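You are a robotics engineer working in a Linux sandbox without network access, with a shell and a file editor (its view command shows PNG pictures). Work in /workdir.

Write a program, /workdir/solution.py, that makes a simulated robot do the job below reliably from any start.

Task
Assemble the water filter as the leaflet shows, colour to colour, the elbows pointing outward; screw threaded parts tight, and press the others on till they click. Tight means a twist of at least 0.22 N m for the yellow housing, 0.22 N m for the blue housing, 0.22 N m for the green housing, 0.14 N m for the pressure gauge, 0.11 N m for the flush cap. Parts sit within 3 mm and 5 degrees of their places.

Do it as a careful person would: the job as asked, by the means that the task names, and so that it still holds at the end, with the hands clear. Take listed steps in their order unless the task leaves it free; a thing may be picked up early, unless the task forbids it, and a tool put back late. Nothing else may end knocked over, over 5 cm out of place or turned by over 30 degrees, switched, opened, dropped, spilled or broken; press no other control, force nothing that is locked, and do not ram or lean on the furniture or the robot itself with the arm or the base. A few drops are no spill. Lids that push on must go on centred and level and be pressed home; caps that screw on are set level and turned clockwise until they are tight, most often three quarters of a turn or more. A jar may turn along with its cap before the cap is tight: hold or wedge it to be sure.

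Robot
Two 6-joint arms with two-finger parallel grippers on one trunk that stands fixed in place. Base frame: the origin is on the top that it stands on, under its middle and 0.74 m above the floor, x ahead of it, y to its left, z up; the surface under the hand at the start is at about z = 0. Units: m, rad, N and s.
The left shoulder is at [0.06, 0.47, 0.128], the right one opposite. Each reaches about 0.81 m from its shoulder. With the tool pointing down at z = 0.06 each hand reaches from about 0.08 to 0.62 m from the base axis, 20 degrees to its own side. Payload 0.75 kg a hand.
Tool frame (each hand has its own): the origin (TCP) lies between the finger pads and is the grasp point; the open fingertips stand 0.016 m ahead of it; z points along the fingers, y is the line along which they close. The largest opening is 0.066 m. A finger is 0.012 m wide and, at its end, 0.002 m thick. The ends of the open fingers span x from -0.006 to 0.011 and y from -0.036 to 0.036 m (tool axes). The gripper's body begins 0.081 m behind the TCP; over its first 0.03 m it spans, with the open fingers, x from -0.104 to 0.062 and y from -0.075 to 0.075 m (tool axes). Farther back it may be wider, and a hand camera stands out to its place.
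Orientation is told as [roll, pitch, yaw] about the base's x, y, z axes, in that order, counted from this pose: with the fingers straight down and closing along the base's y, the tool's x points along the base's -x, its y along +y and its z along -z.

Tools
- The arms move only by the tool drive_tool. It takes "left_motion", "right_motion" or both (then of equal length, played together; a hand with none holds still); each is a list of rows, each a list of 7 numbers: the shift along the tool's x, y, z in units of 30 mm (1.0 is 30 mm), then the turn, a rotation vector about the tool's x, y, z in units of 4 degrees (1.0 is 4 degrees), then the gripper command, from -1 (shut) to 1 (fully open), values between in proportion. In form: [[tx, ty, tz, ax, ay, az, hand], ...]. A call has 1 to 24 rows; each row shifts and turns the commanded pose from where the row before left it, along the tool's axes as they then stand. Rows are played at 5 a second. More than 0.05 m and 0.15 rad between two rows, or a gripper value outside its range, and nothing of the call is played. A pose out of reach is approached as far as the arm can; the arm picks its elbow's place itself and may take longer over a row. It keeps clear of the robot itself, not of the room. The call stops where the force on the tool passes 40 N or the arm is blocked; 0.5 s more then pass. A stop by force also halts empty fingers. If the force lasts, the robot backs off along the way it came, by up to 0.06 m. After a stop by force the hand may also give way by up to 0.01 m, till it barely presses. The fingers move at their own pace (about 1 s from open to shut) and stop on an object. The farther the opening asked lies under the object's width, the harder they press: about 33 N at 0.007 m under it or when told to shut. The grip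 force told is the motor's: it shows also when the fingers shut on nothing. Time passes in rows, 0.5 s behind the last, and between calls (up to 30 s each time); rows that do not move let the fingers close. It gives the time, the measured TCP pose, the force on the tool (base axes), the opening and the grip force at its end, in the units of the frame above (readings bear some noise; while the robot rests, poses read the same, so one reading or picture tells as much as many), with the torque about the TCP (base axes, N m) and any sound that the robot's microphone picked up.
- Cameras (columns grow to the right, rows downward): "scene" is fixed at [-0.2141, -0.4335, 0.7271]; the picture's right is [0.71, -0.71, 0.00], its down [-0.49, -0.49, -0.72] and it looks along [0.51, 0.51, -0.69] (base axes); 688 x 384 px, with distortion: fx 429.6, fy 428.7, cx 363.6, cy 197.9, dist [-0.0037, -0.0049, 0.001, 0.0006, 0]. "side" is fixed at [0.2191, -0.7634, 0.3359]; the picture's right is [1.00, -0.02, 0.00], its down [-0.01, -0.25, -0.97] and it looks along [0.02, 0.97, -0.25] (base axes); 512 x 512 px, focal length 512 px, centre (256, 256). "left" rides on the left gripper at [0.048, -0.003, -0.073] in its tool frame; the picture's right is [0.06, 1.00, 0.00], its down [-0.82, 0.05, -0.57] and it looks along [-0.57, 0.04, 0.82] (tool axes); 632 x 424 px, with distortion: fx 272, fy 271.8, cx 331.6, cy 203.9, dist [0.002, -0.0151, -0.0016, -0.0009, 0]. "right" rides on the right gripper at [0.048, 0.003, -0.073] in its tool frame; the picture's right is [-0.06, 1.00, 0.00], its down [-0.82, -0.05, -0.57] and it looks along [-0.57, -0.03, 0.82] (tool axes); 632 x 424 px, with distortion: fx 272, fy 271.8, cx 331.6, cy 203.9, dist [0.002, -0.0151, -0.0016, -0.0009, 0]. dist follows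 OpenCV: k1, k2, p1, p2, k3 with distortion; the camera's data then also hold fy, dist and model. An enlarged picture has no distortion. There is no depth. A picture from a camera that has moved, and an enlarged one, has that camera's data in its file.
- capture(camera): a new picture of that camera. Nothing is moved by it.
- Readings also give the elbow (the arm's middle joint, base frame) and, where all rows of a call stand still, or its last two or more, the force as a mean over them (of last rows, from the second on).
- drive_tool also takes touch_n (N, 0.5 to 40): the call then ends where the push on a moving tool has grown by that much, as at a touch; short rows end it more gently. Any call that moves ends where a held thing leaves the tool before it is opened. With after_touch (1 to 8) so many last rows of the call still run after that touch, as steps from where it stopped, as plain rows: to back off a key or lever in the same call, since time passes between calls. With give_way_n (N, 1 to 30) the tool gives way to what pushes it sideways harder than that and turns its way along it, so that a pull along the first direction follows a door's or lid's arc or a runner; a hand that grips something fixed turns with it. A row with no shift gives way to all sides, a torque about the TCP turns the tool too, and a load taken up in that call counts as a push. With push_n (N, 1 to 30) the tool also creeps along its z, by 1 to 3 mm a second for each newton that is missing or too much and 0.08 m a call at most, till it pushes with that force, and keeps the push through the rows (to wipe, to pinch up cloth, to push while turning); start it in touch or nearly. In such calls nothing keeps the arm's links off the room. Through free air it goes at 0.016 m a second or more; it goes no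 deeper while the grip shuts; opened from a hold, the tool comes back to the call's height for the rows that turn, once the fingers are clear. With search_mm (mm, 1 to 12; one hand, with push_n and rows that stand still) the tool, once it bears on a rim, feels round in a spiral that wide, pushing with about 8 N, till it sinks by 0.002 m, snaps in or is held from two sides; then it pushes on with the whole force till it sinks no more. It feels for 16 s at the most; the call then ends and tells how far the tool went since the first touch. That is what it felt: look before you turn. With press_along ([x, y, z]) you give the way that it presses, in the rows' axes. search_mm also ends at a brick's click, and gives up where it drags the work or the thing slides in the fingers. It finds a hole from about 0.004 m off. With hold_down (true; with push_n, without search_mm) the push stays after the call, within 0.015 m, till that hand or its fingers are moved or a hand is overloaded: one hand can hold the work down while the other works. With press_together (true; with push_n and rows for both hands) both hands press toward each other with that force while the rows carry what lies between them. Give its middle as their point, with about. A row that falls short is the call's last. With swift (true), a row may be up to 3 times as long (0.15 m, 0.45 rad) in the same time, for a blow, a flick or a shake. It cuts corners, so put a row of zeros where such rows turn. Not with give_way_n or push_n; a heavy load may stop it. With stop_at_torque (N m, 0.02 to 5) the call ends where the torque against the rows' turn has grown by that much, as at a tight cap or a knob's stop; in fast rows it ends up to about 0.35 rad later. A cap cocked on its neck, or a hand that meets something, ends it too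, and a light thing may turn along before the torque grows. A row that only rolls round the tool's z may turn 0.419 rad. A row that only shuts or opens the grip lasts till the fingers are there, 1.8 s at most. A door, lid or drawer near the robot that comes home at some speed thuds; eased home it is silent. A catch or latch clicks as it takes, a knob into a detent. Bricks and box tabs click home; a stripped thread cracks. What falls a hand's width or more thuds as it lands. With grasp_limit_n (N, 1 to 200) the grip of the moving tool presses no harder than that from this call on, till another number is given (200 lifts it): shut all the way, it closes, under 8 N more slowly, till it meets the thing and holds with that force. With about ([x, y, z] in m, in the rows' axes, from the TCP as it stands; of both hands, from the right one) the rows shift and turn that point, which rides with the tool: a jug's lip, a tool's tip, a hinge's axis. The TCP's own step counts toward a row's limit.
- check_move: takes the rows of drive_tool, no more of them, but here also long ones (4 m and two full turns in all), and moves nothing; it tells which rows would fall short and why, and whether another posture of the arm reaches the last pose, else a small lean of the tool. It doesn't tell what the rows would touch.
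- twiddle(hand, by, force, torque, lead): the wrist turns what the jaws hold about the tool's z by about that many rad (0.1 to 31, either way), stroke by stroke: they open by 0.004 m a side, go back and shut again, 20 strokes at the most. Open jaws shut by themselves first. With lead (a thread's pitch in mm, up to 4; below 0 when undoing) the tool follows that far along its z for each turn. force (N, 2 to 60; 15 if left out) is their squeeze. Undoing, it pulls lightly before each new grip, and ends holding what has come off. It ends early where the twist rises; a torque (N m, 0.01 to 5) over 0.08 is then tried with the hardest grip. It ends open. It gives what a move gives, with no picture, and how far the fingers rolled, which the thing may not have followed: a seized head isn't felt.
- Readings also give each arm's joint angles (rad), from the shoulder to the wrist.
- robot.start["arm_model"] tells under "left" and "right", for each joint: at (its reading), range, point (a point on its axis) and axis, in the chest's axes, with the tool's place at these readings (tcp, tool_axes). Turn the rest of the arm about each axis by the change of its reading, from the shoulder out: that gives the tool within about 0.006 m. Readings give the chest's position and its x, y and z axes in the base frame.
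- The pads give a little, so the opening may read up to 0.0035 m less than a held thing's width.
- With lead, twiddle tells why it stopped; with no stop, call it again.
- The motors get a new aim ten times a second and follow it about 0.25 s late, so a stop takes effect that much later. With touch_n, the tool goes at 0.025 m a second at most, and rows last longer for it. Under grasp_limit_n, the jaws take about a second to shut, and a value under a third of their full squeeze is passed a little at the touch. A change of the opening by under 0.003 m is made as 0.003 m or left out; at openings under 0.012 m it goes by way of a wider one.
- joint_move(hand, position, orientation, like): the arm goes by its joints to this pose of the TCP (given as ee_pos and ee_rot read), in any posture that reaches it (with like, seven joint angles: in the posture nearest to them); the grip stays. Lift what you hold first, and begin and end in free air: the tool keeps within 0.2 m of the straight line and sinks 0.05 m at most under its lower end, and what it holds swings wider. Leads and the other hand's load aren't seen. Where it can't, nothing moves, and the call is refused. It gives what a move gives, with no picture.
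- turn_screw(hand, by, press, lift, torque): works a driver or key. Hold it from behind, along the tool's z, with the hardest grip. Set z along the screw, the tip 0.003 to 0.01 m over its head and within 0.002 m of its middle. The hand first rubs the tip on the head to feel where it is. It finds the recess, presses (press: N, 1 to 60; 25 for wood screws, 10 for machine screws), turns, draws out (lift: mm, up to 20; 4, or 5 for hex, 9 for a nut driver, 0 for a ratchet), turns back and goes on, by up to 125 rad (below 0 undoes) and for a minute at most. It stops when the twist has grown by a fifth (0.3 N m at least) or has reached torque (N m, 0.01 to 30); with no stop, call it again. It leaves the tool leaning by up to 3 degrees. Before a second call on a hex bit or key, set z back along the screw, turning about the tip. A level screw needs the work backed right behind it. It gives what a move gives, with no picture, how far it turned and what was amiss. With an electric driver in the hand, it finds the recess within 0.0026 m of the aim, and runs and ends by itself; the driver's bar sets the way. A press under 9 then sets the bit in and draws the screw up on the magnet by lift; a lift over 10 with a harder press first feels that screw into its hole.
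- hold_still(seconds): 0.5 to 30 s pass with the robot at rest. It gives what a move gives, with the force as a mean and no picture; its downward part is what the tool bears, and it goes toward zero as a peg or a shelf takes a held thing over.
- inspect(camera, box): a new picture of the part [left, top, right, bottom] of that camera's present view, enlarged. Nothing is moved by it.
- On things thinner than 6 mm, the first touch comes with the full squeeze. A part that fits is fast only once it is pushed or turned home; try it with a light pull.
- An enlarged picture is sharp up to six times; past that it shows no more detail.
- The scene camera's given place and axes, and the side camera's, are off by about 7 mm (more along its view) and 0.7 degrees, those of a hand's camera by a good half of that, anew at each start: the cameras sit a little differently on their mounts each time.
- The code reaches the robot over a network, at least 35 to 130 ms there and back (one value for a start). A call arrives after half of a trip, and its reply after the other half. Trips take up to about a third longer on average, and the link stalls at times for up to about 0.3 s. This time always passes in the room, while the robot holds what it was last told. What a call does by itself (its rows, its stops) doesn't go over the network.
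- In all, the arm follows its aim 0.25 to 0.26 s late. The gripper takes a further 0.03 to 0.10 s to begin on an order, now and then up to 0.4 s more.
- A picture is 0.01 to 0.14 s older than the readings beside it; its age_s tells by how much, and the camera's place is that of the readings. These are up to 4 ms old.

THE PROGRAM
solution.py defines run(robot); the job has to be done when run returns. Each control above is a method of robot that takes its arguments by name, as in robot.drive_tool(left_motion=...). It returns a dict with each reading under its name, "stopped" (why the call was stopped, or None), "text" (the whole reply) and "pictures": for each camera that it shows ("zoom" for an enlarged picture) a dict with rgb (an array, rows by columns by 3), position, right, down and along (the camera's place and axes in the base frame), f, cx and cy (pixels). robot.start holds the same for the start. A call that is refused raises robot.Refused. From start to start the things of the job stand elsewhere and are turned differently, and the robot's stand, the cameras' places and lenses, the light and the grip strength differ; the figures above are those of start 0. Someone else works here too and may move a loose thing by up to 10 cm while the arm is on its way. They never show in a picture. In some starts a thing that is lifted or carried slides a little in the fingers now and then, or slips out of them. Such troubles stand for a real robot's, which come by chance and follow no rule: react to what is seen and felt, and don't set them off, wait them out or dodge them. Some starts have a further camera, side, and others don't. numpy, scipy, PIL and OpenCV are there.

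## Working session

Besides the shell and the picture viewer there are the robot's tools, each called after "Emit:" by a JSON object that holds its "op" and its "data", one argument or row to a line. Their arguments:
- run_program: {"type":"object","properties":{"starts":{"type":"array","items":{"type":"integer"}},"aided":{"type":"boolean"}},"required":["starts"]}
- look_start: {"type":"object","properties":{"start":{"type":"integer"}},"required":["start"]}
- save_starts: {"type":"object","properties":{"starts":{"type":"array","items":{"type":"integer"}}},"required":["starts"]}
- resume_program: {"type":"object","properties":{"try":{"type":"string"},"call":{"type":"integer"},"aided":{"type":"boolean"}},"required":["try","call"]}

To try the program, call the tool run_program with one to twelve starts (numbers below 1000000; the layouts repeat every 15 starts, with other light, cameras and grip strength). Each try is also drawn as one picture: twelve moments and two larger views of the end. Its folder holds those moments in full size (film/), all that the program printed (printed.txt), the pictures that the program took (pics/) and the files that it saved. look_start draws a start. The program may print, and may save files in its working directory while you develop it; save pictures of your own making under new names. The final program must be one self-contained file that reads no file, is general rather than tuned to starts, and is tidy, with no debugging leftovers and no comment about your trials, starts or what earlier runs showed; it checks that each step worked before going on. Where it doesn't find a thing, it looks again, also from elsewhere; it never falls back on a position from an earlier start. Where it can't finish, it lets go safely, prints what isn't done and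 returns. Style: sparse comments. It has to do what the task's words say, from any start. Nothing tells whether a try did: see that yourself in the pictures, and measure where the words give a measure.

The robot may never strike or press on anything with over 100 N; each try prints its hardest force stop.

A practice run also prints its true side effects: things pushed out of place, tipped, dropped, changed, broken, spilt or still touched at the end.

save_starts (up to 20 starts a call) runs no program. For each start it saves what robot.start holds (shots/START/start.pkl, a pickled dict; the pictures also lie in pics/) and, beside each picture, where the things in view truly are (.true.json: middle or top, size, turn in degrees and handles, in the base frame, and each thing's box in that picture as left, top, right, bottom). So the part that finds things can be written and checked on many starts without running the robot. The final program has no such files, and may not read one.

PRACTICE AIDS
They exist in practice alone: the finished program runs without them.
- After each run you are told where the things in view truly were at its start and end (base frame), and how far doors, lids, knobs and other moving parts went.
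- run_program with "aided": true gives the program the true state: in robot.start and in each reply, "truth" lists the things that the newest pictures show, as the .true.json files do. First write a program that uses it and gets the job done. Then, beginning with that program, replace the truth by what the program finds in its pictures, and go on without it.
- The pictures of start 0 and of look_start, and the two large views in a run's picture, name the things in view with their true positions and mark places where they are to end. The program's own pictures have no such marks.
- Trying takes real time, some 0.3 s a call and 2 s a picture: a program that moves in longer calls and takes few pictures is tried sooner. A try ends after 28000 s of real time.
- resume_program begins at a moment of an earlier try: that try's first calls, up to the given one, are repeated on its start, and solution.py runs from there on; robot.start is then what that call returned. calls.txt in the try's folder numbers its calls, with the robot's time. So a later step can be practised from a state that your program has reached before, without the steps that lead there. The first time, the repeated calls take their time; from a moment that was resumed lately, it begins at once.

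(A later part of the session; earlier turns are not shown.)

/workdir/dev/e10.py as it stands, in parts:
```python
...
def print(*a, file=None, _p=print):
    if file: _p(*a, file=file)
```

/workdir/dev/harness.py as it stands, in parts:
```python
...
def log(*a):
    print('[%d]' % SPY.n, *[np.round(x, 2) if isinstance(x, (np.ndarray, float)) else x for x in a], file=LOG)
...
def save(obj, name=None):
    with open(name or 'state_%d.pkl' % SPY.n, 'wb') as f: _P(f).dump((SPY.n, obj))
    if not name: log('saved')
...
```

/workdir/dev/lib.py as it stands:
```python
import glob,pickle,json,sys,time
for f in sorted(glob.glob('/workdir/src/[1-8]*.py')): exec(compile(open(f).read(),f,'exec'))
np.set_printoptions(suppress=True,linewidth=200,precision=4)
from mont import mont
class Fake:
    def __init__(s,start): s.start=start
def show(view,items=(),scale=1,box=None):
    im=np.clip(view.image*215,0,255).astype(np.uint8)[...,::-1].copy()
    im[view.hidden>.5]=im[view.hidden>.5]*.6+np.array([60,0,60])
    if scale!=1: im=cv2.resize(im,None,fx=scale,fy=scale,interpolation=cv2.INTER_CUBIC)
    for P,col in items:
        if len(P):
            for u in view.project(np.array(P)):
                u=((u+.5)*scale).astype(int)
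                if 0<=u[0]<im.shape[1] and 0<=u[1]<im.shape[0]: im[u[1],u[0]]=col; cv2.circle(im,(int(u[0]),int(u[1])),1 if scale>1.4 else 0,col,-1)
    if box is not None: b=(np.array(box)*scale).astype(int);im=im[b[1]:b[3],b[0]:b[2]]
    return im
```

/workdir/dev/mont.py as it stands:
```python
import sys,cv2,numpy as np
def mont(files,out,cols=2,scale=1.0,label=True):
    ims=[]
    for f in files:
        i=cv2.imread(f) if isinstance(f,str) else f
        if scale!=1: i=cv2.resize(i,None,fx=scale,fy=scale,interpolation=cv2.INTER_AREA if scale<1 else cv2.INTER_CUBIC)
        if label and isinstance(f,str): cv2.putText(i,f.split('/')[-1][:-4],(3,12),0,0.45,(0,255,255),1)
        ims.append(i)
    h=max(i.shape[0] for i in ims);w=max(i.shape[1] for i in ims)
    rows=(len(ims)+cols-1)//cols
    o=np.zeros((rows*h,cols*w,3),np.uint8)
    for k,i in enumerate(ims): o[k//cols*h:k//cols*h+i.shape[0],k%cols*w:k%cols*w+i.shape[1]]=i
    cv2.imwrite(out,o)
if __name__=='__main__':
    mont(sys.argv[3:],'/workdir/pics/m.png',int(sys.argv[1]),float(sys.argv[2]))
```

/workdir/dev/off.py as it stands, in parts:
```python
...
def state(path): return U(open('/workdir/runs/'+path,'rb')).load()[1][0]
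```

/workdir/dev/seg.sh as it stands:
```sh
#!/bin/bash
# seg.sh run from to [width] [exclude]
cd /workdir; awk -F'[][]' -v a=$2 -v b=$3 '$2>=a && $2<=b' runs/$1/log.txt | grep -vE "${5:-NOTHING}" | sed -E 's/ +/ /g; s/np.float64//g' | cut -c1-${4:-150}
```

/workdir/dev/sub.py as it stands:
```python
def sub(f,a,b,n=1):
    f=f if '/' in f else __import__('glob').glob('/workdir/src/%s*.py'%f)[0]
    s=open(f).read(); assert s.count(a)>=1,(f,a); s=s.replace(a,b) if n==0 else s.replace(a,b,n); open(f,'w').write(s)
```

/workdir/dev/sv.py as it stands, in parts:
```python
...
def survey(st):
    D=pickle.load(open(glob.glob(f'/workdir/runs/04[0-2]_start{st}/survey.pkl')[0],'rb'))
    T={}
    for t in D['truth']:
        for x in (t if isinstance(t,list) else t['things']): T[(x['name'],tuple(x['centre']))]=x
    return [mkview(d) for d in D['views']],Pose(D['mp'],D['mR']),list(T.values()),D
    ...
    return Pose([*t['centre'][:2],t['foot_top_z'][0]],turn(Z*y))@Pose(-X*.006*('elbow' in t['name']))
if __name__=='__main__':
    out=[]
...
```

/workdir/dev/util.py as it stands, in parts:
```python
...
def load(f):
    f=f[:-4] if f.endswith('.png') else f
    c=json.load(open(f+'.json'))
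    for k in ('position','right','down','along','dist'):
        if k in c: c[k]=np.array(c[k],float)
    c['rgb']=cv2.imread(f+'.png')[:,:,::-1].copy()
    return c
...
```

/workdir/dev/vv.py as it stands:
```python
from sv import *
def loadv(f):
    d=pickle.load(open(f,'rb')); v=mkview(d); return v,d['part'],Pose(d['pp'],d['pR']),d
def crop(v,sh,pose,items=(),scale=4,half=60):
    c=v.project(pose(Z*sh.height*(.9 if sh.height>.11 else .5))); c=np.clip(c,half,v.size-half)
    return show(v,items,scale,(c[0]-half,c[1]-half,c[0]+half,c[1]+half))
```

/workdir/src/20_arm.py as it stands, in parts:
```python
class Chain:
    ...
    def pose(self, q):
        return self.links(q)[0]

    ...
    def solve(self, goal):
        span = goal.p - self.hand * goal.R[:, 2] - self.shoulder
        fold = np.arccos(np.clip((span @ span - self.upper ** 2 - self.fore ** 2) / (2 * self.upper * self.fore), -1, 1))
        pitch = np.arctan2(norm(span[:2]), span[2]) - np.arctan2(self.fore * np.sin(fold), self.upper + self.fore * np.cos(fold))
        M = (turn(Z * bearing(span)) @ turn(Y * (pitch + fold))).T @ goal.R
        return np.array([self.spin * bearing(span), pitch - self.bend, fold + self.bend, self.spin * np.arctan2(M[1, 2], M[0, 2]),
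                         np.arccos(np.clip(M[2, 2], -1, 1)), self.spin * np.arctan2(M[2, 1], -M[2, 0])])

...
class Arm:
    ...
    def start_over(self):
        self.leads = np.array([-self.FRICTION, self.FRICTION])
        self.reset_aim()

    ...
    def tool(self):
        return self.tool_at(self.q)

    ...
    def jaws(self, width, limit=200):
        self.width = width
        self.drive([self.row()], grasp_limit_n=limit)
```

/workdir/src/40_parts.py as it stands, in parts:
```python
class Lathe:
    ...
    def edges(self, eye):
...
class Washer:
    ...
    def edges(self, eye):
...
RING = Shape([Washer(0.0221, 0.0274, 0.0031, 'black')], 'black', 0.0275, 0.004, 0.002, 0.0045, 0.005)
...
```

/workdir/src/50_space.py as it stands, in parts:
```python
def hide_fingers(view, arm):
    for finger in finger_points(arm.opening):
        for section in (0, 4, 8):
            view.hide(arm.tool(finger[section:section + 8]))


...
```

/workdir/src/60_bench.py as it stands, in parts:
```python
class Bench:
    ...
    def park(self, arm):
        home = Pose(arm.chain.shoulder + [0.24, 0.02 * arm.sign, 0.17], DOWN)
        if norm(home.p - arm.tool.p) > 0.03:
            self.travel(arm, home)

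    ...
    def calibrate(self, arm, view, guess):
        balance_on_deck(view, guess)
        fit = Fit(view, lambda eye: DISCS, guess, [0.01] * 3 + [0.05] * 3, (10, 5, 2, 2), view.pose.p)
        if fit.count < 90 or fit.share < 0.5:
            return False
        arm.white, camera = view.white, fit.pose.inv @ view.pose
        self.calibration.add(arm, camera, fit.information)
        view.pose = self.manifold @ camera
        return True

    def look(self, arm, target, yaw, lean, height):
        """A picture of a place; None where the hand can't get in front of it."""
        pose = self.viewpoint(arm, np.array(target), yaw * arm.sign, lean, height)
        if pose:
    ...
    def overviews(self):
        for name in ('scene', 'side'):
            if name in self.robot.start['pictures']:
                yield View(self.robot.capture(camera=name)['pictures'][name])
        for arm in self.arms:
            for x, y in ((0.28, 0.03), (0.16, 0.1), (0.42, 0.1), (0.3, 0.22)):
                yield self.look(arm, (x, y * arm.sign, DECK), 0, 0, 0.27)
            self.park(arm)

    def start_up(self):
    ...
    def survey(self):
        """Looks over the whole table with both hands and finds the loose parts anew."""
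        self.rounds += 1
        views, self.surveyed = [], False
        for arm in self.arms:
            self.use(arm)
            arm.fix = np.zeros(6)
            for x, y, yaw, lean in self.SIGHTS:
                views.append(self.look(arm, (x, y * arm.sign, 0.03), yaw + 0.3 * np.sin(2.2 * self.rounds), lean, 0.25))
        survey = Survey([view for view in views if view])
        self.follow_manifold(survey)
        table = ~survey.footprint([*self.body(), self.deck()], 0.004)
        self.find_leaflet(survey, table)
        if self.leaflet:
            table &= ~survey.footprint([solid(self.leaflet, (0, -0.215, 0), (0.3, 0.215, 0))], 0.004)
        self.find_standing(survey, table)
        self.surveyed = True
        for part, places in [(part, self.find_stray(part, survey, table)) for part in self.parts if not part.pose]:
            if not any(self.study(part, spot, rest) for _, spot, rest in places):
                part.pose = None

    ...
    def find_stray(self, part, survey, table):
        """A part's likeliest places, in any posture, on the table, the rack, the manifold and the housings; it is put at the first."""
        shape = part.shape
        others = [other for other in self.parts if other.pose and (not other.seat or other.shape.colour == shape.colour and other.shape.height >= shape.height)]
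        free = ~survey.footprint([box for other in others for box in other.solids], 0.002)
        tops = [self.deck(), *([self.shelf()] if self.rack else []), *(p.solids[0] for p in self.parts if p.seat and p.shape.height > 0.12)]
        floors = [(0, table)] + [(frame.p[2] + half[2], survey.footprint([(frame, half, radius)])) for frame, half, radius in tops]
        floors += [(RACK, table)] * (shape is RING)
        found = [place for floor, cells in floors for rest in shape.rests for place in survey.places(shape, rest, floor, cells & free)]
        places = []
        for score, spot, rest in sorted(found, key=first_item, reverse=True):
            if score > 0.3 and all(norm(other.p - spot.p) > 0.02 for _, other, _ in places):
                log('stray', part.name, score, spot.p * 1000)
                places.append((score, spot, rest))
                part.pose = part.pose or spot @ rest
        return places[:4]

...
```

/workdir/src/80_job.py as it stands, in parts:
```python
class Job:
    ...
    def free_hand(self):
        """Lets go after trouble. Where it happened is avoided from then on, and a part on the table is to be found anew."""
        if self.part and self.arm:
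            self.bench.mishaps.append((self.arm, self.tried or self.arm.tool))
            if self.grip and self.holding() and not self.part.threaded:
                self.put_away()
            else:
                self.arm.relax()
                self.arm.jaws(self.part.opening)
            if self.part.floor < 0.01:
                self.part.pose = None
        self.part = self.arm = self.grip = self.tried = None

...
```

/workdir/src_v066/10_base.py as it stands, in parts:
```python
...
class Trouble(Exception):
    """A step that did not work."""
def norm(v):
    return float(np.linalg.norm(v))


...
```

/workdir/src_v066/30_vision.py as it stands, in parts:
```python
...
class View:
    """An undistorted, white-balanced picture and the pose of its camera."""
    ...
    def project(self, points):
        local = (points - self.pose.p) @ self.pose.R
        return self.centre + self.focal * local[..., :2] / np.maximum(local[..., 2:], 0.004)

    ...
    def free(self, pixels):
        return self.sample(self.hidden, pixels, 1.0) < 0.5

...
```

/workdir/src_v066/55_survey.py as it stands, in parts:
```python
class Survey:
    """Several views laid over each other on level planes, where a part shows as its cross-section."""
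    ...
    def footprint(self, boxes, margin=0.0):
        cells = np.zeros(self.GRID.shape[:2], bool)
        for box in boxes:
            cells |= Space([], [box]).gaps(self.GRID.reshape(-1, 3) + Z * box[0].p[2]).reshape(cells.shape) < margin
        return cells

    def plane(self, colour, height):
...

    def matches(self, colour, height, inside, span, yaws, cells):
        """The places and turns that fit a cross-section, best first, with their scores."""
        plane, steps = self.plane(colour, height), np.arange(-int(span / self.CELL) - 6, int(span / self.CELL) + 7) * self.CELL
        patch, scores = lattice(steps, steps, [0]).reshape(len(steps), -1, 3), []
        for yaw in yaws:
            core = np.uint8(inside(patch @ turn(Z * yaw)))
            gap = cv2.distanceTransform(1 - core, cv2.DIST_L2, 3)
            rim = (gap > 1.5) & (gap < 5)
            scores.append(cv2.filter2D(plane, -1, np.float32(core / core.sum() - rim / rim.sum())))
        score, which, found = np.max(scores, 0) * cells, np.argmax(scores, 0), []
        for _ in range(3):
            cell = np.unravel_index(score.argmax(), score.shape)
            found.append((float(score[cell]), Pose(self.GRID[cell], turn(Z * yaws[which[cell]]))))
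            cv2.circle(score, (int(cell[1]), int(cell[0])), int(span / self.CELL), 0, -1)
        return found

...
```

```bash
cd /workdir && dev/seg.sh 071_start33 2417 2424 170 | grep lower; cat dev/off.py; cat > dev/g9.py <<'EOF'
import json,glob,sys,re
for f in sorted(glob.glob('/workdir/runs/%s/pics/*.json'%sys.argv[1])):
    if 'true' in f: continue
    d=json.load(open(f)); p=d.get('position')
    if p and (abs(p[1])>0.5 or p[0]<0.05) and ('left' in f or 'right' in f): print(f.split('/')[-1],[round(x,3) for x in p])
EOF
python3 dev/g9.py 071_start38 | head -40; grep -n "stray" runs/071_start38/log.txt | sed -E 's/ +/ /g' | awk '{print}' | grep -E "\-5[0-9][0-9]\.|6[0-9][0-9]\. " | head; ls runs/071_start38/pics | head -8; ls runs/071_start38/pics | wc -l
```

```text
[2418] lower [ -7.82 1.31 -16.59] [10.37 25.94 15.16 -6.44 -3.01 4.99]
[2419] lower [ -6.27 1.28 -16.51] [10. 25. 15.18 -9.79 -8.96 5.35]
[2420] lower [ -7.75 1.71 -16.05] [ 6.92 26.95 12.9 -0.22 1.9 0.65]
[2421] lower [ -5.77 1.94 -15.95] [ 4.97 25. 14.77 -2.04 -6.57 2. ]
[2422] lower [ -6.44 2.25 -15.8 ] [ 5.34 27.38 10.68 -2.46 1.63 -3.15]
from vv import *
import lib
L=[]
lib.log=lambda *a:print('   ',*[np.round(x,2) if isinstance(x,(np.ndarray,float)) else x for x in a]); lib.tr=lambda n:''
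class Rob:
    def check_move(s,**k): return {'text':''}
class U(pickle.Unpickler):
    def persistent_load(s,p): return Rob() if p[0]=='spy' else getattr(lib,p[1]) if p[0]=='cls' else SHAPES[p[1]]
def state(path): return U(open('/workdir/runs/'+path,'rb')).load()[1][0]
1072_left.json [0.423, 0.545, 0.122]
1078_left.json [0.61, 0.532, 0.144]
1080_left.json [0.523, 0.563, 0.163]
1082_left.json [0.498, 0.677, 0.125]
1109_left.json [0.554, 0.579, 0.146]
1115_left.json [0.554, 0.583, 0.11]
1121_left.json [0.551, 0.586, 0.128]
1886_left.json [0.413, 0.581, 0.127]
1888_left.json [0.544, 0.512, 0.133]
1890_left.json [0.597, 0.593, 0.151]
1892_left.json [0.507, 0.613, 0.169]
1895_left.json [0.471, 0.72, 0.132]
1976_right.json [0.23, -0.576, 0.189]
1979_right.json [0.122, -0.541, 0.188]
1981_right.json [-0.015, -0.643, 0.19]
1984_right.json [0.332, -0.533, 0.128]
1988_right.json [0.515, -0.525, 0.151]
1990_right.json [0.433, -0.554, 0.17]
1992_right.json [0.405, -0.663, 0.133]
2012_left.json [0.038, 0.136, 0.131]
2144_right.json [0.361, -0.536, 0.129]
2150_right.json [0.542, -0.524, 0.15]
2152_right.json [0.46, -0.556, 0.17]
2154_right.json [0.434, -0.663, 0.133]
2156_right.json [0.259, -0.528, 0.126]
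2160_right.json [0.442, -0.526, 0.15]
2162_right.json [0.356, -0.553, 0.169]
2165_right.json [0.324, -0.659, 0.134]
951_right.json [0.444, -0.513, 0.125]
724:[1333] stray pressure gauge 0.42 [ 134. -558. 0.]
725:[1333] stray pressure gauge 0.41 [ 416. -560. 0.]
728:[1333] stray pressure gauge 0.38 [ 220. -560. 0.]
729:[1333] stray pressure gauge 0.36 [ 176. -560. 0.]
750:[1420] stray pressure gauge 0.4 [ 234. -558. 0.]
756:[1420] stray pressure gauge 0.34 [252. 620. 0.]
774:[1508] stray pressure gauge 0.39 [ 384. -560. 0.]
775:[1508] stray pressure gauge 0.39 [542. 620. 0.]
780:[1508] stray pressure gauge 0.34 [ 408. -560. 0.]
798:[1595] stray pressure gauge 0.4 [ 434. -560. 0.]
000_left.json
000_left.png
000_right.json
000_right.png
000_scene.json
000_scene.png
000_side.json
000_side.png
1390
```

```bash
cd /workdir && ls shots | tr '\n' ' '; cat > dev/g10.py <<'EOF'
import json,glob
own=('seal','cartridge','housing','vent','flush','gauge','tap','elbow')
for s in range(15):
    seen={}
    for f in glob.glob('/workdir/shots/%d/**/*.true.json'%s,recursive=True):
        d=json.load(open(f)); d=d if isinstance(d,list) else d['things']
        for t in d:
            if not any(o in t['name'] for o in own): seen[t['name']]=(t.get('centre'),t.get('size'))
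    print(s,seen)
EOF
python3 dev/g10.py | cut -c1-400
```

```text
0 1 10 11 12 13 14 2 22 3 39 4 5 6 7 8 9 0 {}
1 {}
2 {}
3 {}
4 {}
5 {}
6 {}
7 {}
8 {}
9 {}
10 {}
11 {}
12 {}
13 {}
14 {}
```

```bash
cd /workdir && python3 - <<'EOF'
from PIL import Image
import glob
W,H=516,288
im=Image.new('RGB',(W*3,H*5))
for s in range(15):
    f=glob.glob('shots/%d/pics/*scene.png'%s)[0]
    im.paste(Image.open(f).resize((W,H)),(W*(s%3),H*(s//3)))
im.save('/tmp/scenes.png')
EOF
```

```text
(no output)
```

View /tmp/scenes.png

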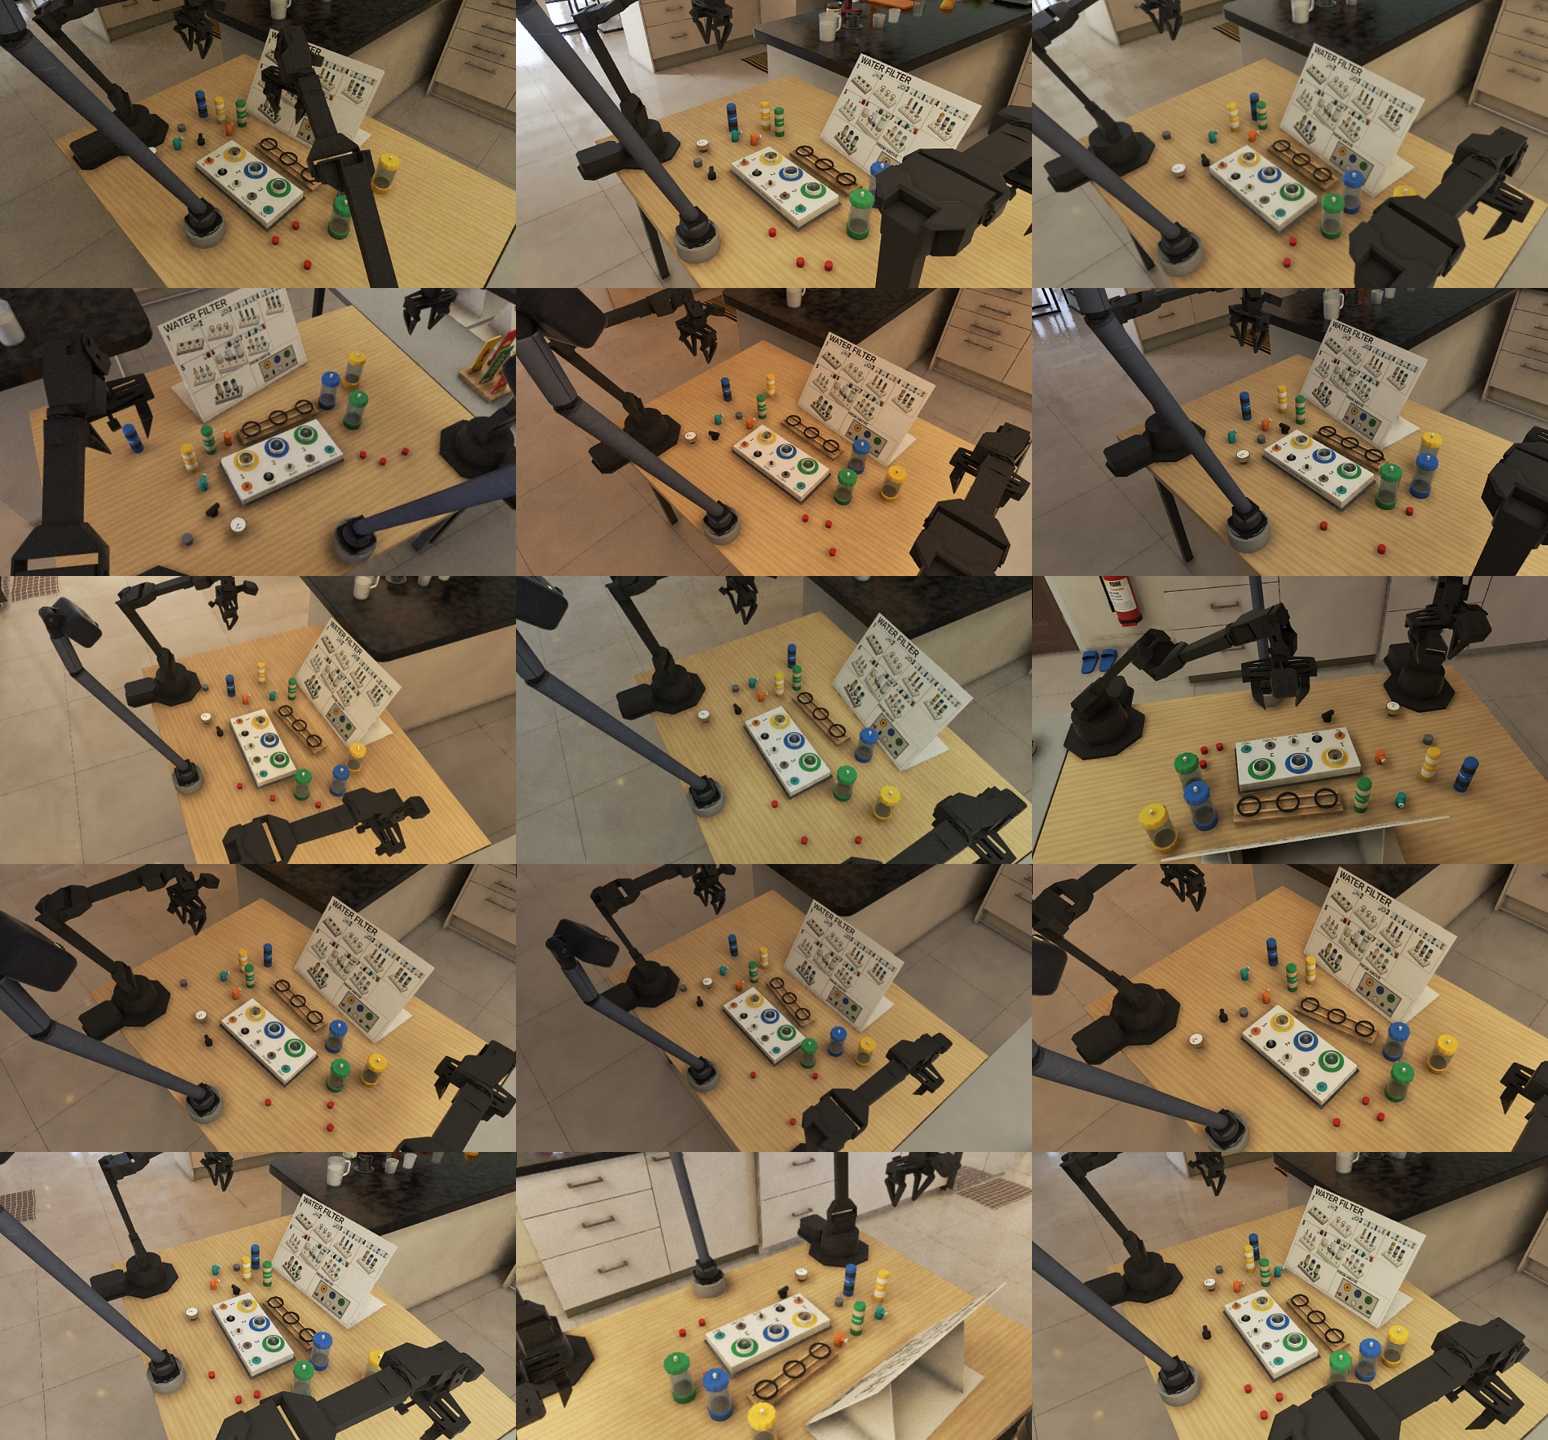

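```bash
cd /workdir && grep -E "LANDED" runs/071_start38/log.txt runs/071_start33/log.txt | sed -E 's/ +/ /g' | cut -c1-170; dev/seg.sh 071_start38 1287 1335 120 | grep -E "stray|found|manifold"; dev/seg.sh 071_start33 1814 1910 150 | grep -E "stray|study"; cat dev/vv.py; cat dev/g7.py; ls runs/071_start33/*.pkl | grep -v "/v" | tr '\n' ' ' | sed 's/runs.071_start33.//g'
```

```text
runs/071_start38/log.txt:[100] LANDED [([0.41, 0.082, 0.029], 0), ([0.415, -0.005, 0.029], 0), ([0.409, -0.092, 0.029], 0)]
runs/071_start38/log.txt:[236] LANDED [([0.391, 0.328, 0.05], 0)]
runs/071_start38/log.txt:[570] LANDED [([0.309, -0.21, 0.063], 0)]
runs/071_start38/log.txt:[835] LANDED [([0.443, -0.399, 0.009], 90), ([0.312, 0.132, 0.165], 0), ([0.312, 0.04, 0.165], 0)]
runs/071_start38/log.txt:[960] LANDED []
runs/071_start38/log.txt:[1287] LANDED [([0.231, 0.365, 0.016], 180)]
runs/071_start38/log.txt:[1836] LANDED [([0.148, 0.15, 0.015], 0)]
runs/071_start38/log.txt:[1995] LANDED [([0.238, 0.172, 0.056], 0)]
runs/071_start33/log.txt:[94] LANDED [([0.402, 0.141, 0.022], 129), ([0.409, -0.017, 0.029], 0), ([0.41, -0.105, 0.029], 0)]
runs/071_start33/log.txt:[505] LANDED [([0.246, 0.024, 0.057], 98)]
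runs/071_start33/log.txt:[1023] LANDED [([0.552, -0.233, 0.027], 90)]
runs/071_start33/log.txt:[1428] LANDED [([0.313, 0.132, 0.165], 0), ([0.312, 0.04, 0.165], 0), ([0.15, -0.256, 0.009], 87)]
runs/071_start33/log.txt:[1560] LANDED []
runs/071_start33/log.txt:[1814] LANDED [([0.143, 0.246, 0.016], 180)]
runs/071_start33/log.txt:[3142] LANDED [([0.414, 0.402, 0.01], 95)]
[1333] manifold [ -1.9 0.76 0. -0. -0. -21.37] 8 [-4.28 2.36 1. 0. 0. 0. ]
[1333] found tap grip 0.72 [140. 158. 0.]
[1333] found orange elbow 0.64 [316. 250. 0.]
[1333] found teal elbow 0.72 [450. 256. 0.]
[1333] stray pressure gauge 0.58 [308. 142. 35.]
[1333] stray pressure gauge 0.53 [328. 182. 35.]
[1333] stray pressure gauge 0.46 [294. -30. 155.]
[1333] stray pressure gauge 0.45 [304. 50. 35.]
[1333] stray pressure gauge 0.42 [ 134. -558. 0.]
[1333] stray pressure gauge 0.41 [ 416. -560. 0.]
[1333] stray pressure gauge 0.4 [32. 42. 0.]
[1333] stray pressure gauge 0.38 [44. 10. 0.]
[1333] stray pressure gauge 0.38 [ 220. -560. 0.]
[1333] stray pressure gauge 0.36 [ 176. -560. 0.]
[1333] stray pressure gauge 0.36 [306. 18. 155.]
[1333] stray pressure gauge 0.31 [296. 112. 155.]
[1858] stray pressure gauge 0.68 [314. 16. 156.53]
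[1858] stray pressure gauge 0.57 [306. 142. 36.53]
[1858] stray pressure gauge 0.48 [324. 184. 36.53]
[1858] stray pressure gauge 0.43 [ -20. -536. 0.]
[1858] stray pressure gauge 0.41 [252. 620. 0.]
[1858] stray pressure gauge 0.41 [310. -62. 36.53]
[1858] stray pressure gauge 0.39 [304. 42. 36.53]
[1858] stray pressure gauge 0.38 [292. 114. 156.53]
[1858] stray pressure gauge 0.38 [226. 620. 0.]
[1858] stray pressure gauge 0.36 [ 142. -558. 0.]
[1858] stray pressure gauge 0.36 [222. 190. 36.53]
[1858] stray pressure gauge 0.35 [26. 36. 0.]
[1858] stray pressure gauge 0.35 [ 84. 618. 0.]
[1858] stray pressure gauge 0.32 [ 210. -106. 0.]
[1871] study [(29, 0.26), (28, 0.25), (23, 0.15), (17, 0.11), (7, 0.06)] [308.85 11.96 176.05] 90.0 [([0.143, 0.246, 0.016], 120.0, 180)]
[1882] study [(60, 0.39), (57, 0.36), (45, 0.28), (43, 0.27), (0, 0.0)] [308.37 135.49 52.59] 0.0 [([0.143, 0.246, 0.016], 120.0, 180)]
[1892] study [(43, 0.36), (17, 0.15), (10, 0.08), (7, 0.06), (3, 0.03)] [327.19 182.99 52.5 ] 180.0 [([0.143, 0.246, 0.016], 120.0, 180)]
[1908] study [(28, 0.25), (24, 0.22), (25, 0.16), (0, 0.0)] [ -18.38 -532.68 19.52] 90.0 [([0.143, 0.246, 0.016], 120.0, 180)]
from sv import *
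def loadv(f):
    d=pickle.load(open(f,'rb')); v=mkview(d); return v,d['part'],Pose(d['pp'],d['pR']),d
def crop(v,sh,pose,items=(),scale=4,half=60):
    c=v.project(pose(Z*sh.height*(.9 if sh.height>.11 else .5))); c=np.clip(c,half,v.size-half)
    return show(v,items,scale,(c[0]-half,c[1]-half,c[0]+half,c[1]+half))
from off import *
import sys
shape=SHAPES['pressure gauge']; rows=[]
for f,c in (('070_start35/study896',(.110,.211,0)),('070_start35/study997',(.110,.211,0)),('067_start3/study320',(.154,.224,0)),('070_start35/study906',(.320,.184,.036))):
    views=[mkview(v) for v in pickle.load(open('/workdir/runs/%s.pkl'%f,'rb'))['views']]; spot=Pose(c); res=[]
    for rest in shape.rests:
        for yaw in shape.turns(rest,np.pi/6):
            g=spot@Pose(R=turn(Z*yaw))@rest
            fits=[Fit(v,shape,g,[0.005,0.005,0.001,1e-4,1e-4,0.25],(10,5,2),g(shape.middle)) for v in views]
            res.append((sum(f.count*f.share for f in fits),g,fits))
    res.sort(key=lambda r:-r[0]); b=res[0]; best=max(b[2],key=lambda f:f.count*f.share).pose; r=[]
    print(f,round(np.degrees(b[1].tilt)),[(f.count,f.wanted) for f in b[2]])
    for v in views:
        cc=np.clip(v.project(best(shape.middle)),65,v.size-65)
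        r.append(cv2.resize(show(v,[(best(np.array(shape(best.inv(v.pose.p)).points)),(255,0,255))],2,(cc[0]-65,cc[1]-65,cc[0]+65,cc[1]+65)),(260,260)))
    r+=[r[0]*0]*(5-len(r)); rows.append(np.hstack(r))
cv2.imwrite('/tmp/a.png',np.vstack([rows[0],rows[2]]))
state_1009.pkl state_1023.pkl state_1082.pkl state_1191.pkl state_1277.pkl state_1347.pkl state_1379.pkl state_138.pkl state_1412.pkl state_1428.pkl state_1485.pkl state_1535.pkl state_1560.pkl state_165.pkl state_1659.pkl state_1801.pkl state_1814.pkl state_188.pkl state_1908.pkl state_2006.pkl state_2098.pkl state_2197.pkl state_2291.pkl state_234.pkl state_2385.pkl state_2414.pkl state_2542.pkl state_2647.pkl state_2760.pkl state_279.pkl state_2870.pkl state_2969.pkl state_3113.pkl state_3142.pkl state_326.pkl state_3263.pkl state_370.pkl state_416.pkl state_464.pkl state_490.pkl state_505.pkl state_584.pkl state_697.pkl state_771.pkl state_78.pkl state_890.pkl state_94.pkl state_948.pkl study1082.pkl study1485.pkl study1871.pkl study1882.pkl study1892.pkl study1908.pkl study1972.pkl study1984.pkl study1994.pkl study2006.pkl study2067.pkl study2077.pkl study2087.pkl study2098.pkl study2162.pkl study2173.pkl study2184.pkl study2197.pkl study2260.pkl study2271.pkl study2281.pkl study2291.pkl study2353.pkl study2363.pkl study2374.pkl study2385.pkl study2487.pkl study2505.pkl study2515.pkl study2529.pkl study2542.pkl study2594.pkl study2603.pkl study2614.pkl study2624.pkl study2635.pkl study2647.pkl study2702.pkl study2713.pkl study2723.pkl study2733.pkl study2746.pkl study2760.pkl study2818.pkl study2827.pkl study2839.pkl study2850.pkl study2860.pkl study2870.pkl study2924.pkl study2937.pkl study2949.pkl study2959.pkl study2969.pkl study3047.pkl study3058.pkl study3069.pkl study3082.pkl study3092.pkl study3103.pkl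 study3113.pkl study3200.pkl study3210.pkl study3219.pkl study3230.pkl study3241.pkl study3252.pkl study3263.pkl study561.pkl study574.pkl study584.pkl study666.pkl study676.pkl study686.pkl study697.pkl study751.pkl study761.pkl study771.pkl study856.pkl study869.pkl study879.pkl study890.pkl 
```

```bash
cd /workdir/dev && cat sv.py lib.py | head -60; cat > g11.py <<'EOF'
from off import *
import json,glob
from PIL import Image
def survey_views(run,job,a,b):
    out=[]
    for n in range(a,b+1):
        for arm in job.bench.arms:
            f='/workdir/runs/%s/pics/%03d_%s'%(run,n,arm.side)
            if glob.glob(f+'.png'):
                d=json.load(open(f+'.json')); d['rgb']=np.array(Image.open(f+'.png').convert('RGB'))
                v=View(d,arm.white); told=v.pose@job.bench.calibration.mounts[job.bench.arms.index(arm)].inv
                arm.q=arm.chain.solve(told); arm.fix=np.zeros(6); v.pose=arm.tool@arm.mount; hide_fingers(v,arm); out.append(v)
    return out
if __name__=='__main__':
    rows=[]
    for run,a,b,c in (('071_start38',1287,1333,(.231,.365,.016)),('071_start33',1814,1858,(.143,.246,.016))):
        job=state(run+'/state_%d.pkl'%a)
        for arm in job.bench.arms: arm.opening=.06
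        V=survey_views(run,job,a+1,b); c=np.array(c)
        V=[v for v in V if v.free(v.project(c[None]))[0]]; V.sort(key=lambda v:norm(v.pose.p-c)); r=[]
        for v in V[:5]:
            cc=np.clip(v.project(c),40,v.size-40); r.append(cv2.resize(show(v,[],3,(cc[0]-40,cc[1]-40,cc[0]+40,cc[1]+40)),(240,240)))
        rows.append(np.hstack(r))
    cv2.imwrite('/tmp/a.png',np.vstack(rows))
EOF
python3 g11.py
```

```text
import sys; sys.path.insert(0,'/workdir/dev')
from lib import *
def mkview(d):
    v=View.__new__(View); v.raw=d['raw'].astype(np.float32); v.size=np.array(v.raw.shape[1::-1]); v.focal,v.centre=d['focal'],d['centre']
    v.balance(d['white']); v.hidden=d['hidden'].astype(np.float32)
    v.pose=Pose(d['p'],d['R']) if 'p2' not in d else Pose(d['p2'],d['R2']); v.kind=d.get('kind'); v.side=d.get('side'); return v
def survey(st):
    D=pickle.load(open(glob.glob(f'/workdir/runs/04[0-2]_start{st}/survey.pkl')[0],'rb'))
    T={}
    for t in D['truth']:
        for x in (t if isinstance(t,list) else t['things']): T[(x['name'],tuple(x['centre']))]=x
    return [mkview(d) for d in D['views']],Pose(D['mp'],D['mR']),list(T.values()),D
def tpose(t):
    y=np.radians(t['yaw'])+{'orange elbow':np.pi,'tap grip':np.pi/2}.get(t['name'],0)
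    return Pose([*t['centre'][:2],t['foot_top_z'][0]],turn(Z*y))@Pose(-X*.006*('elbow' in t['name']))
if __name__=='__main__':
    out=[]
    for st in map(int,sys.argv[1:]):
        V,M,T,D=survey(st)
        print(st,len(V),[(t['centre'],round(norm(np.array(t['centre'][:2])-(.06,.47)),3)) for t in T if t['name']=='flush cap'])
        G=lattice(np.arange(.72,-.1,-.002),np.arange(.56,-.56,-.002),[0.02]).reshape(410,560,3)
        S=0;W=0
        for v in V:
            px=v.project(G); w=v.free(px); S=S+v.sample(v.image,px)*w[...,None]; W=W+w
        im=np.clip(S/np.maximum(W,1)[...,None]*215,0,255).astype(np.uint8)[...,::-1].copy(); im[W<3]//=2; out.append(im)
    mont(out,'/workdir/pics/m.png',2)
import glob,pickle,json,sys,time
for f in sorted(glob.glob('/workdir/src/[1-8]*.py')): exec(compile(open(f).read(),f,'exec'))
np.set_printoptions(suppress=True,linewidth=200,precision=4)
from mont import mont
class Fake:
    def __init__(s,start): s.start=start
def show(view,items=(),scale=1,box=None):
    im=np.clip(view.image*215,0,255).astype(np.uint8)[...,::-1].copy()
    im[view.hidden>.5]=im[view.hidden>.5]*.6+np.array([60,0,60])
    if scale!=1: im=cv2.resize(im,None,fx=scale,fy=scale,interpolation=cv2.INTER_CUBIC)
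    for P,col in items:
        if len(P):
            for u in view.project(np.array(P)):
                u=((u+.5)*scale).astype(int)
                if 0<=u[0]<im.shape[1] and 0<=u[1]<im.shape[0]: im[u[1],u[0]]=col; cv2.circle(im,(int(u[0]),int(u[1])),1 if scale>1.4 else 0,col,-1)
    if box is not None: b=(np.array(box)*scale).astype(int);im=im[b[1]:b[3],b[0]:b[2]]
    return imTraceback (most recent call last):
  File "/workdir/dev/g11.py", line 23, in <module>
    rows.append(np.hstack(r))
                ~~~~~~~~~^^^
    return _nx.concatenate(arrs, 1, dtype=dtype, casting=casting)
           ~~~~~~~~~~~~~~~^^^^^^^^^^^^^^^^^^^^^^^^^^^^^^^^^^^^^^^
ValueError: need at least one array to concatenate
```

View /tmp/a.png

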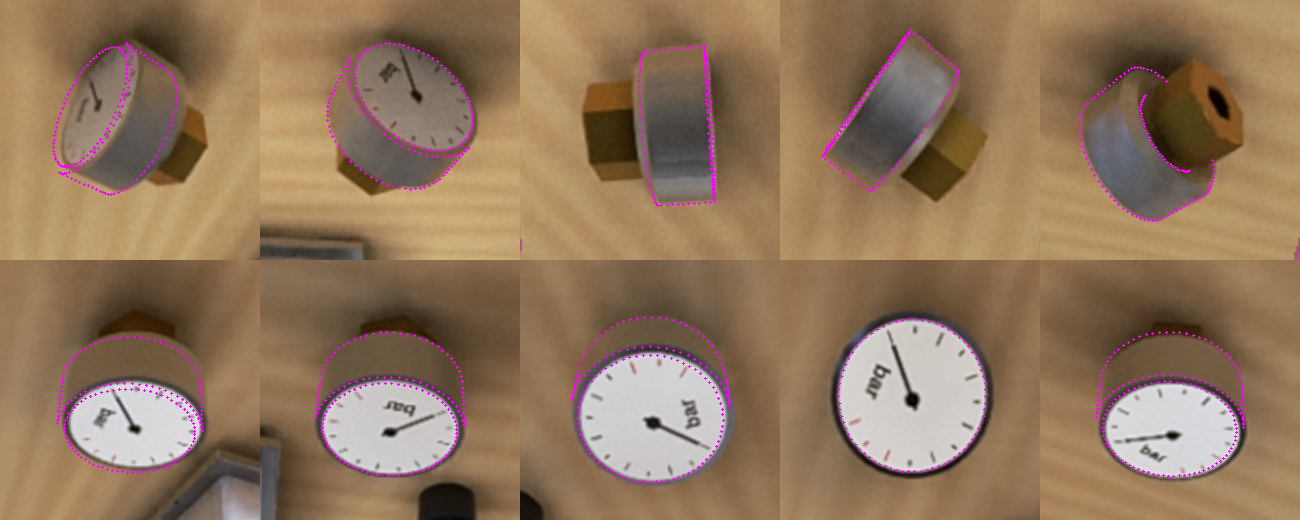

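```bash
cd /workdir/dev && ls ../runs/071_start38/pics | grep -E "^13[0-3]" | head -8; cat ../runs/071_start38/pics/$(ls ../runs/071_start38/pics | grep -E "^130.*[^e].json" | head -1); sed -i 's/v.free(v.project(c\[None\]))\[0\]/bool(v.free(v.project(c[None]))[0])/' g11.py; python3 - <<'EOF'
from g11 import *
job=state('071_start38/state_1287.pkl')
for arm in job.bench.arms: arm.opening=.06
V=survey_views('071_start38',job,1288,1333); print(len(V))
for v in V[:12]: print(v.pose.p, v.project(np.array([[.231,.365,.016]])))
EOF
```

```text
130_left.json
130_left.png
1312_left.json
1312_left.png
1339_left.json
1339_left.png
133_left.json
133_left.png
{"position": [0.2569, 0.1077, 0.3194], "right": [0.6375, 0.7701, -0.0221], "down": [0.5961, -0.4748, 0.6475], "along": [0.4882, -0.4259, -0.7618], "f": 272.0, "cx": 331.6, "cy": 203.9, "fy": 271.8, "dist": [0.002, -0.0151, -0.0016, -0.0009, 0], "model": "radial", "age_s": 0.039}1
[ 0.1823 -0.0215  0.1526] [[1156.9593   45.0735]]
```

```bash
cd /workdir && for d in runs/05[0-9]* runs/060*; do [ -f $d/log.txt ] && awk -v d=$d '/STEP/{s=$0} /left the tool|thud|TROUBLE/{print d, s, "::", substr($0,1,110)}' $d/log.txt; done | sed -E 's/ +/ /g; s/drive_tool stopped in row//' | cut -c1-190 | tail -50; cat dev/e12.py dev/e9.py dev/case.py
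```

```text
runs/050_start20 [815] STEP tap grip :: [822] TROUBLE tap grip the fingers missed it [([0.344, 0.24, 0.015], 21.0, 0)]
runs/050_start21 [460] STEP vent cap on the blue housing :: [501] TROUBLE vent cap on the blue housing it does not click [([0.312, 0.041, 0.166], -60.0, 0)]
runs/050_start22 :: [6] TROUBLE seal ring on the yellow neck the hand was stopped [([0.442, 0.184, 0.029], -85.0, 0), ([0.449, 0.0
runs/050_start24 [726] STEP vent cap on the blue housing :: [771] TROUBLE vent cap on the blue housing it does not click [([0.312, 0.04, 0.166], -95.0, 0)]
runs/050_start24 [1040] STEP pressure gauge :: [1050]  3 (left hand): the held thing left the tool; the commanded pose is now th
runs/050_start24 [1040] STEP pressure gauge :: [1051] TROUBLE pressure gauge the hand was stopped [([0.177, 0.254, 0.016], -72.0, 0)]
runs/050_start25 [524] STEP flush cap :: [734]  9 (right hand): the held thing left the tool; the commanded pose is now th
runs/050_start25 [524] STEP flush cap :: [735] TROUBLE flush cap the hand was stopped []
runs/050_start26 [606] STEP vent cap on the blue housing :: [610] TROUBLE vent cap on the blue housing it is not where it was [([0.162, -0.138, 0.009], -70.0, 0)]
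runs/058_start21 [460] STEP vent cap on the blue housing :: [470] TROUBLE vent cap on the blue housing its seat is not where it was [([0.344, 0.009, 0.197], -75.0, 0)]
runs/060_start32 [145] STEP seal ring on the green neck :: [158] TROUBLE seal ring on the green neck the fingers missed it [([0.427, -0.055, 0.029], -94.0, 0)]
runs/060_start33 [254] STEP yellow housing :: [337] TROUBLE yellow housing it does not screw down tight [([0.311, 0.134, 0.103], 127.0, 0)]
runs/060_start33 [383] STEP yellow housing :: [402] TROUBLE yellow housing it does not screw down tight [([0.311, 0.134, 0.103], 126.0, 0)]
runs/060_start39 :: [5] TROUBLE seal ring on the yellow neck the hand was stopped [([0.469, 0.162, 0.029], -97.0, 0), ([0.459, 0.0
runs/060_start39 [803] STEP tap grip :: [805] TROUBLE tap grip it is not where it was [([0.163, 0.241, 0.015], -11.0, 0)]
def run(robot):
    global JOB
    JOB = job = Job(spy(robot)); b = job.bench
    b.start_up(); b.survey()
    import traceback
    for name in ('vent cap', 'flush cap', 'pressure gauge'):
        part = [p for p in b.parts if p.name == name][0]
        try:
            topple(job, part, None, 0); job.part = job.arm = None; b.survey()
            if part.pose and 1.2 < part.pose.tilt < 2:
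                m = part.middle; part.pose = part.pose.spun(m, Z * np.pi); job.part = part
                leg = Planner(b, part).righting(); job.take(leg); job.set_down(leg.target); log('FLIPPED', tr(name))
                part.pose = None; job.part = job.arm = None; b.survey()
            for _ in range(4):
                if not part.pose or not part.fallen: break
                job.part = part; leg = Planner(b, part).righting(); job.take(leg); job.set_down(leg.target); log('RIGHTED', tr(name))
            part.pose = None; job.part = job.arm = None; b.survey()
        except Exception:
            log('EXC', traceback.format_exc()[-300:]); job.free_hand(); b.survey()
    job.finish()
def print(*a, file=None, _p=print):
    if file: _p(*a, file=file)
def run(robot):
    t = robot.start['t']
    job = resume(robot, CASE); full(job)
CASE='063_start35/state_137.pkl'
```

```bash
cd /workdir && python3 - <<'EOF'
import re,glob,numpy as np
for pat in ('060*','071*','06[3-9]*'):
    Z=[];big=[]
    for f in glob.glob('runs/%s/log.txt'%pat):
        step=''
        for l in open(f):
            if 'STEP' in l: step=l.split('STEP')[1].strip()
            m=re.match(r'\[(\d+)\]\s+lower \[(.*?)\]',l)
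            if m:
                v=np.array(m[2].split(),float); Z.append(v[2])
                if v[2]<-3.5: big.append((f.split('/')[1][:3]+'/'+f.split('/')[1][9:],int(m[1]),step[:12],float(v[2])))
    print(pat,len(Z),np.percentile(Z,[0.1,1,50,99,99.9]),len(big)); print(big[:40])
EOF
```

```text
060* 1730 [-7.35775 -3.7984   0.23     4.2584   5.51813] 23
[('060/30', 273, 'yellow housi', -7.54), ('060/30', 274, 'yellow housi', -5.21), ('060/30', 298, 'yellow housi', -3.76), ('060/30', 351, 'blue housing', -4.15), ('060/33', 578, 'green housin', -6.36), ('060/33', 640, 'vent cap on ', -3.62), ('060/33', 641, 'vent cap on ', -6.26), ('060/32', 157, 'seal ring on', -5.59), ('060/32', 212, 'seal ring on', -4.37), ('060/32', 556, 'vent cap on ', -4.21), ('060/34', 137, 'seal ring on', -7.21), ('060/34', 140, 'seal ring on', -7.54), ('060/34', 141, 'seal ring on', -7.29), ('060/34', 412, 'blue housing', -3.98), ('060/34', 480, 'green housin', -3.55), ('060/34', 502, 'vent cap on ', -4.4), ('060/36', 359, 'blue housing', -4.21), ('060/36', 424, 'green housin', -4.3), ('060/31', 377, 'blue housing', -5.19), ('060/38', 277, 'yellow housi', -3.73), ('060/38', 299, 'yellow housi', -3.77), ('060/38', 472, 'vent cap on ', -6.92), ('060/38', 626, 'flush cap', -3.81)]
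071* 729 [-16.53176  -4.8988    0.07      3.9416    6.16488] 18
[('071/32', 217, 'seal ring on', -4.48), ('071/32', 222, 'seal ring on', -4.77), ('071/32', 757, 'green cartri', -4.79), ('071/32', 889, 'blue housing', -4.51), ('071/32', 900, 'blue housing', -6.28), ('071/32', 901, 'blue housing', -3.77), ('071/32', 2999, 'tap grip', -4.91), ('071/32', 3310, 'teal elbow', -3.58), ('071/33', 479, 'yellow cartr', -3.75), ('071/33', 2418, 'orange elbow', -16.59), ('071/33', 2419, 'orange elbow', -16.51), ('071/33', 2420, 'orange elbow', -16.05), ('071/33', 2421, 'orange elbow', -15.95), ('071/33', 2422, 'orange elbow', -15.8), ('071/38', 744, 'green housin', -4.04), ('071/38', 1115, 'flush cap', -3.93), ('071/30', 685, 'yellow housi', -4.87), ('071/30', 694, 'yellow housi', -5.66)]
06[3-9]* 1529 [-8.8236  -5.9172  -0.02     3.7532   5.13888] 44
[('063/34', 178, 'seal ring on', -7.5), ('063/34', 179, 'seal ring on', -7.61), ('063/34', 551, 'seal ring on', -8.78), ('063/34', 552, 'seal ring on', -8.85), ('063/34', 554, 'seal ring on', -8.8), ('063/34', 558, 'seal ring on', -6.46), ('063/34', 981, 'yellow cartr', -4.25), ('063/34', 982, 'yellow cartr', -3.61), ('063/34', 1496, 'yellow housi', -5.92), ('069/36', 563, 'yellow housi', -5.97), ('069/36', 911, 'vent cap on ', -4.78), ('063/35', 331, 'seal ring on', -3.98), ('063/35', 403, 'seal ring on', -4.72), ('063/35', 474, 'seal ring on', -4.12), ('063/35', 3806, 'orange elbow', -4.25), ('069/35', 589, 'blue housing', -4.19), ('069/35', 1425, 'flush cap', -4.98), ('063/39', 449, 'green cartri', -8.0), ('063/39', 450, 'green cartri', -7.79), ('063/39', 451, 'green cartri', -7.41), ('063/39', 452, 'green cartri', -7.22), ('063/39', 453, 'green cartri', -7.19), ('063/39', 454, 'green cartri', -5.91), ('063/39', 456, 'green cartri',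 -6.82), ('063/39', 853, 'green housin', -4.0), ('069/31', 685, 'green housin', -3.74), ('069/31', 707, 'vent cap on ', -5.01), ('069/22', 1154, 'blue housing', -9.23), ('069/22', 1210, 'green housin', -5.0), ('069/22', 1565, 'flush cap', -5.86), ('069/22', 1575, 'flush cap', -3.81), ('069/22', 1874, 'flush cap', -5.16), ('069/22', 1881, 'flush cap', -4.69), ('069/22', 1888, 'flush cap', -3.98), ('069/22', 1898, 'flush cap', -6.27), ('069/22', 1900, 'flush cap', -4.25), ('069/22', 1901, 'flush cap', -4.21), ('069/22', 1908, 'flush cap', -5.04), ('069/22', 1910, 'flush cap', -4.61), ('069/22', 1912, 'flush cap', -4.42)]
```

```bash
cd /workdir && cp -r src src_v071 && cd dev && python3 - <<'EOF'
from sub import sub
sub('20', """                return True
            self.leads += np.clip(q - self.q""", """                return True
            if attempt and miss[2] < -0.011:
                self.start_over()
                raise Trouble('something is in the way')
            self.leads += np.clip(q - self.q""")
sub('60', """        self.rounds += 1
        views, self.surveyed = [], False
""", """        for arm in self.arms:
            self.park(arm)
        self.rounds += 1
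        views, self.surveyed = [], False
""")
sub('80', """                self.arm.jaws(self.part.opening)
            if self.part.floor < 0.01:""", """                self.arm.jaws(self.part.opening)
            self.bench.park(self.arm)
            if self.part.floor < 0.01:""")
sub('55', """    def matches(self,""", """    def table_top(self):
        \"\"\"The cells well within the table's edges.\"\"\"
        wood = cv2.morphologyEx(np.uint8(self.plane('wood', 0) > 0.6), cv2.MORPH_OPEN, np.ones((15, 15)))
        if wood.any():
            cv2.fillConvexPoly(wood, cv2.convexHull(cv2.findNonZero(wood)), 1)
        return cv2.erode(wood, np.ones((31, 31)), borderValue=0) > 0

    def matches(self,""")
sub('60', """        self.surveyed = True
        for part, places in""", """        self.surveyed = True
        table &= survey.table_top()
        for part, places in""")
sub('60', """        floors = [(0, table)] + [(frame.p[2] + half[2], survey.footprint([(frame, half, radius)])) for frame, half, radius in tops]
""", """        built = [box for other in self.parts if other.seat and other.shape is not RING for box in other.solids]
        floors = [(0, table)]
        for frame, half, radius in tops:
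            floor = frame.p[2] + half[2]
            taken = survey.footprint([box for box in built if box[0].p[2] > floor], 0.6 * shape.radius)
            floors.append((floor, survey.footprint([(frame, half, radius)]) & ~taken))
""")
EOF
cat > g12.py <<'EOF'
from sv import *
import os
out=[]
for f in sorted(glob.glob('/workdir/runs/04[0-2]_start*/survey.pkl')):
    st=int(f.split('start')[1].split('/')[0]); V,M,T,D=survey(st); S=Survey(V); top=S.table_top()
    im=np.dstack([S.plane('plain',0),S.plane('wood',0),top*0.6])*255
    xs,ys=np.nonzero(top); print(st,S.XS[xs.min()].round(2),S.XS[xs.max()].round(2),S.YS[ys.min()].round(2),S.YS[ys.max()].round(2))
    out.append(cv2.resize(np.uint8(im[::-1,::-1]),None,fx=.5,fy=.5))
mont(out[:15],'/tmp/a.png',5)
EOF
python3 g12.py
```

```text
0 0.01 0.68 -0.5 0.59
1 0.01 0.73 -0.53 0.59
2 0.01 0.73 -0.53 0.59
3 0.01 0.73 -0.53 0.59
4 0.01 0.73 -0.48 0.59
5 0.01 0.73 -0.5 0.59
6 0.01 0.73 -0.52 0.59
7 0.01 0.73 -0.47 0.59
10 0.01 0.73 -0.52 0.59
11 0.01 0.73 -0.45 0.59
12 0.01 0.73 -0.36 0.59
13 0.01 0.69 -0.36 0.59
14 0.01 0.73 -0.48 0.59
8 0.01 0.73 -0.52 0.59
9 0.01 0.73 -0.52 0.59
```

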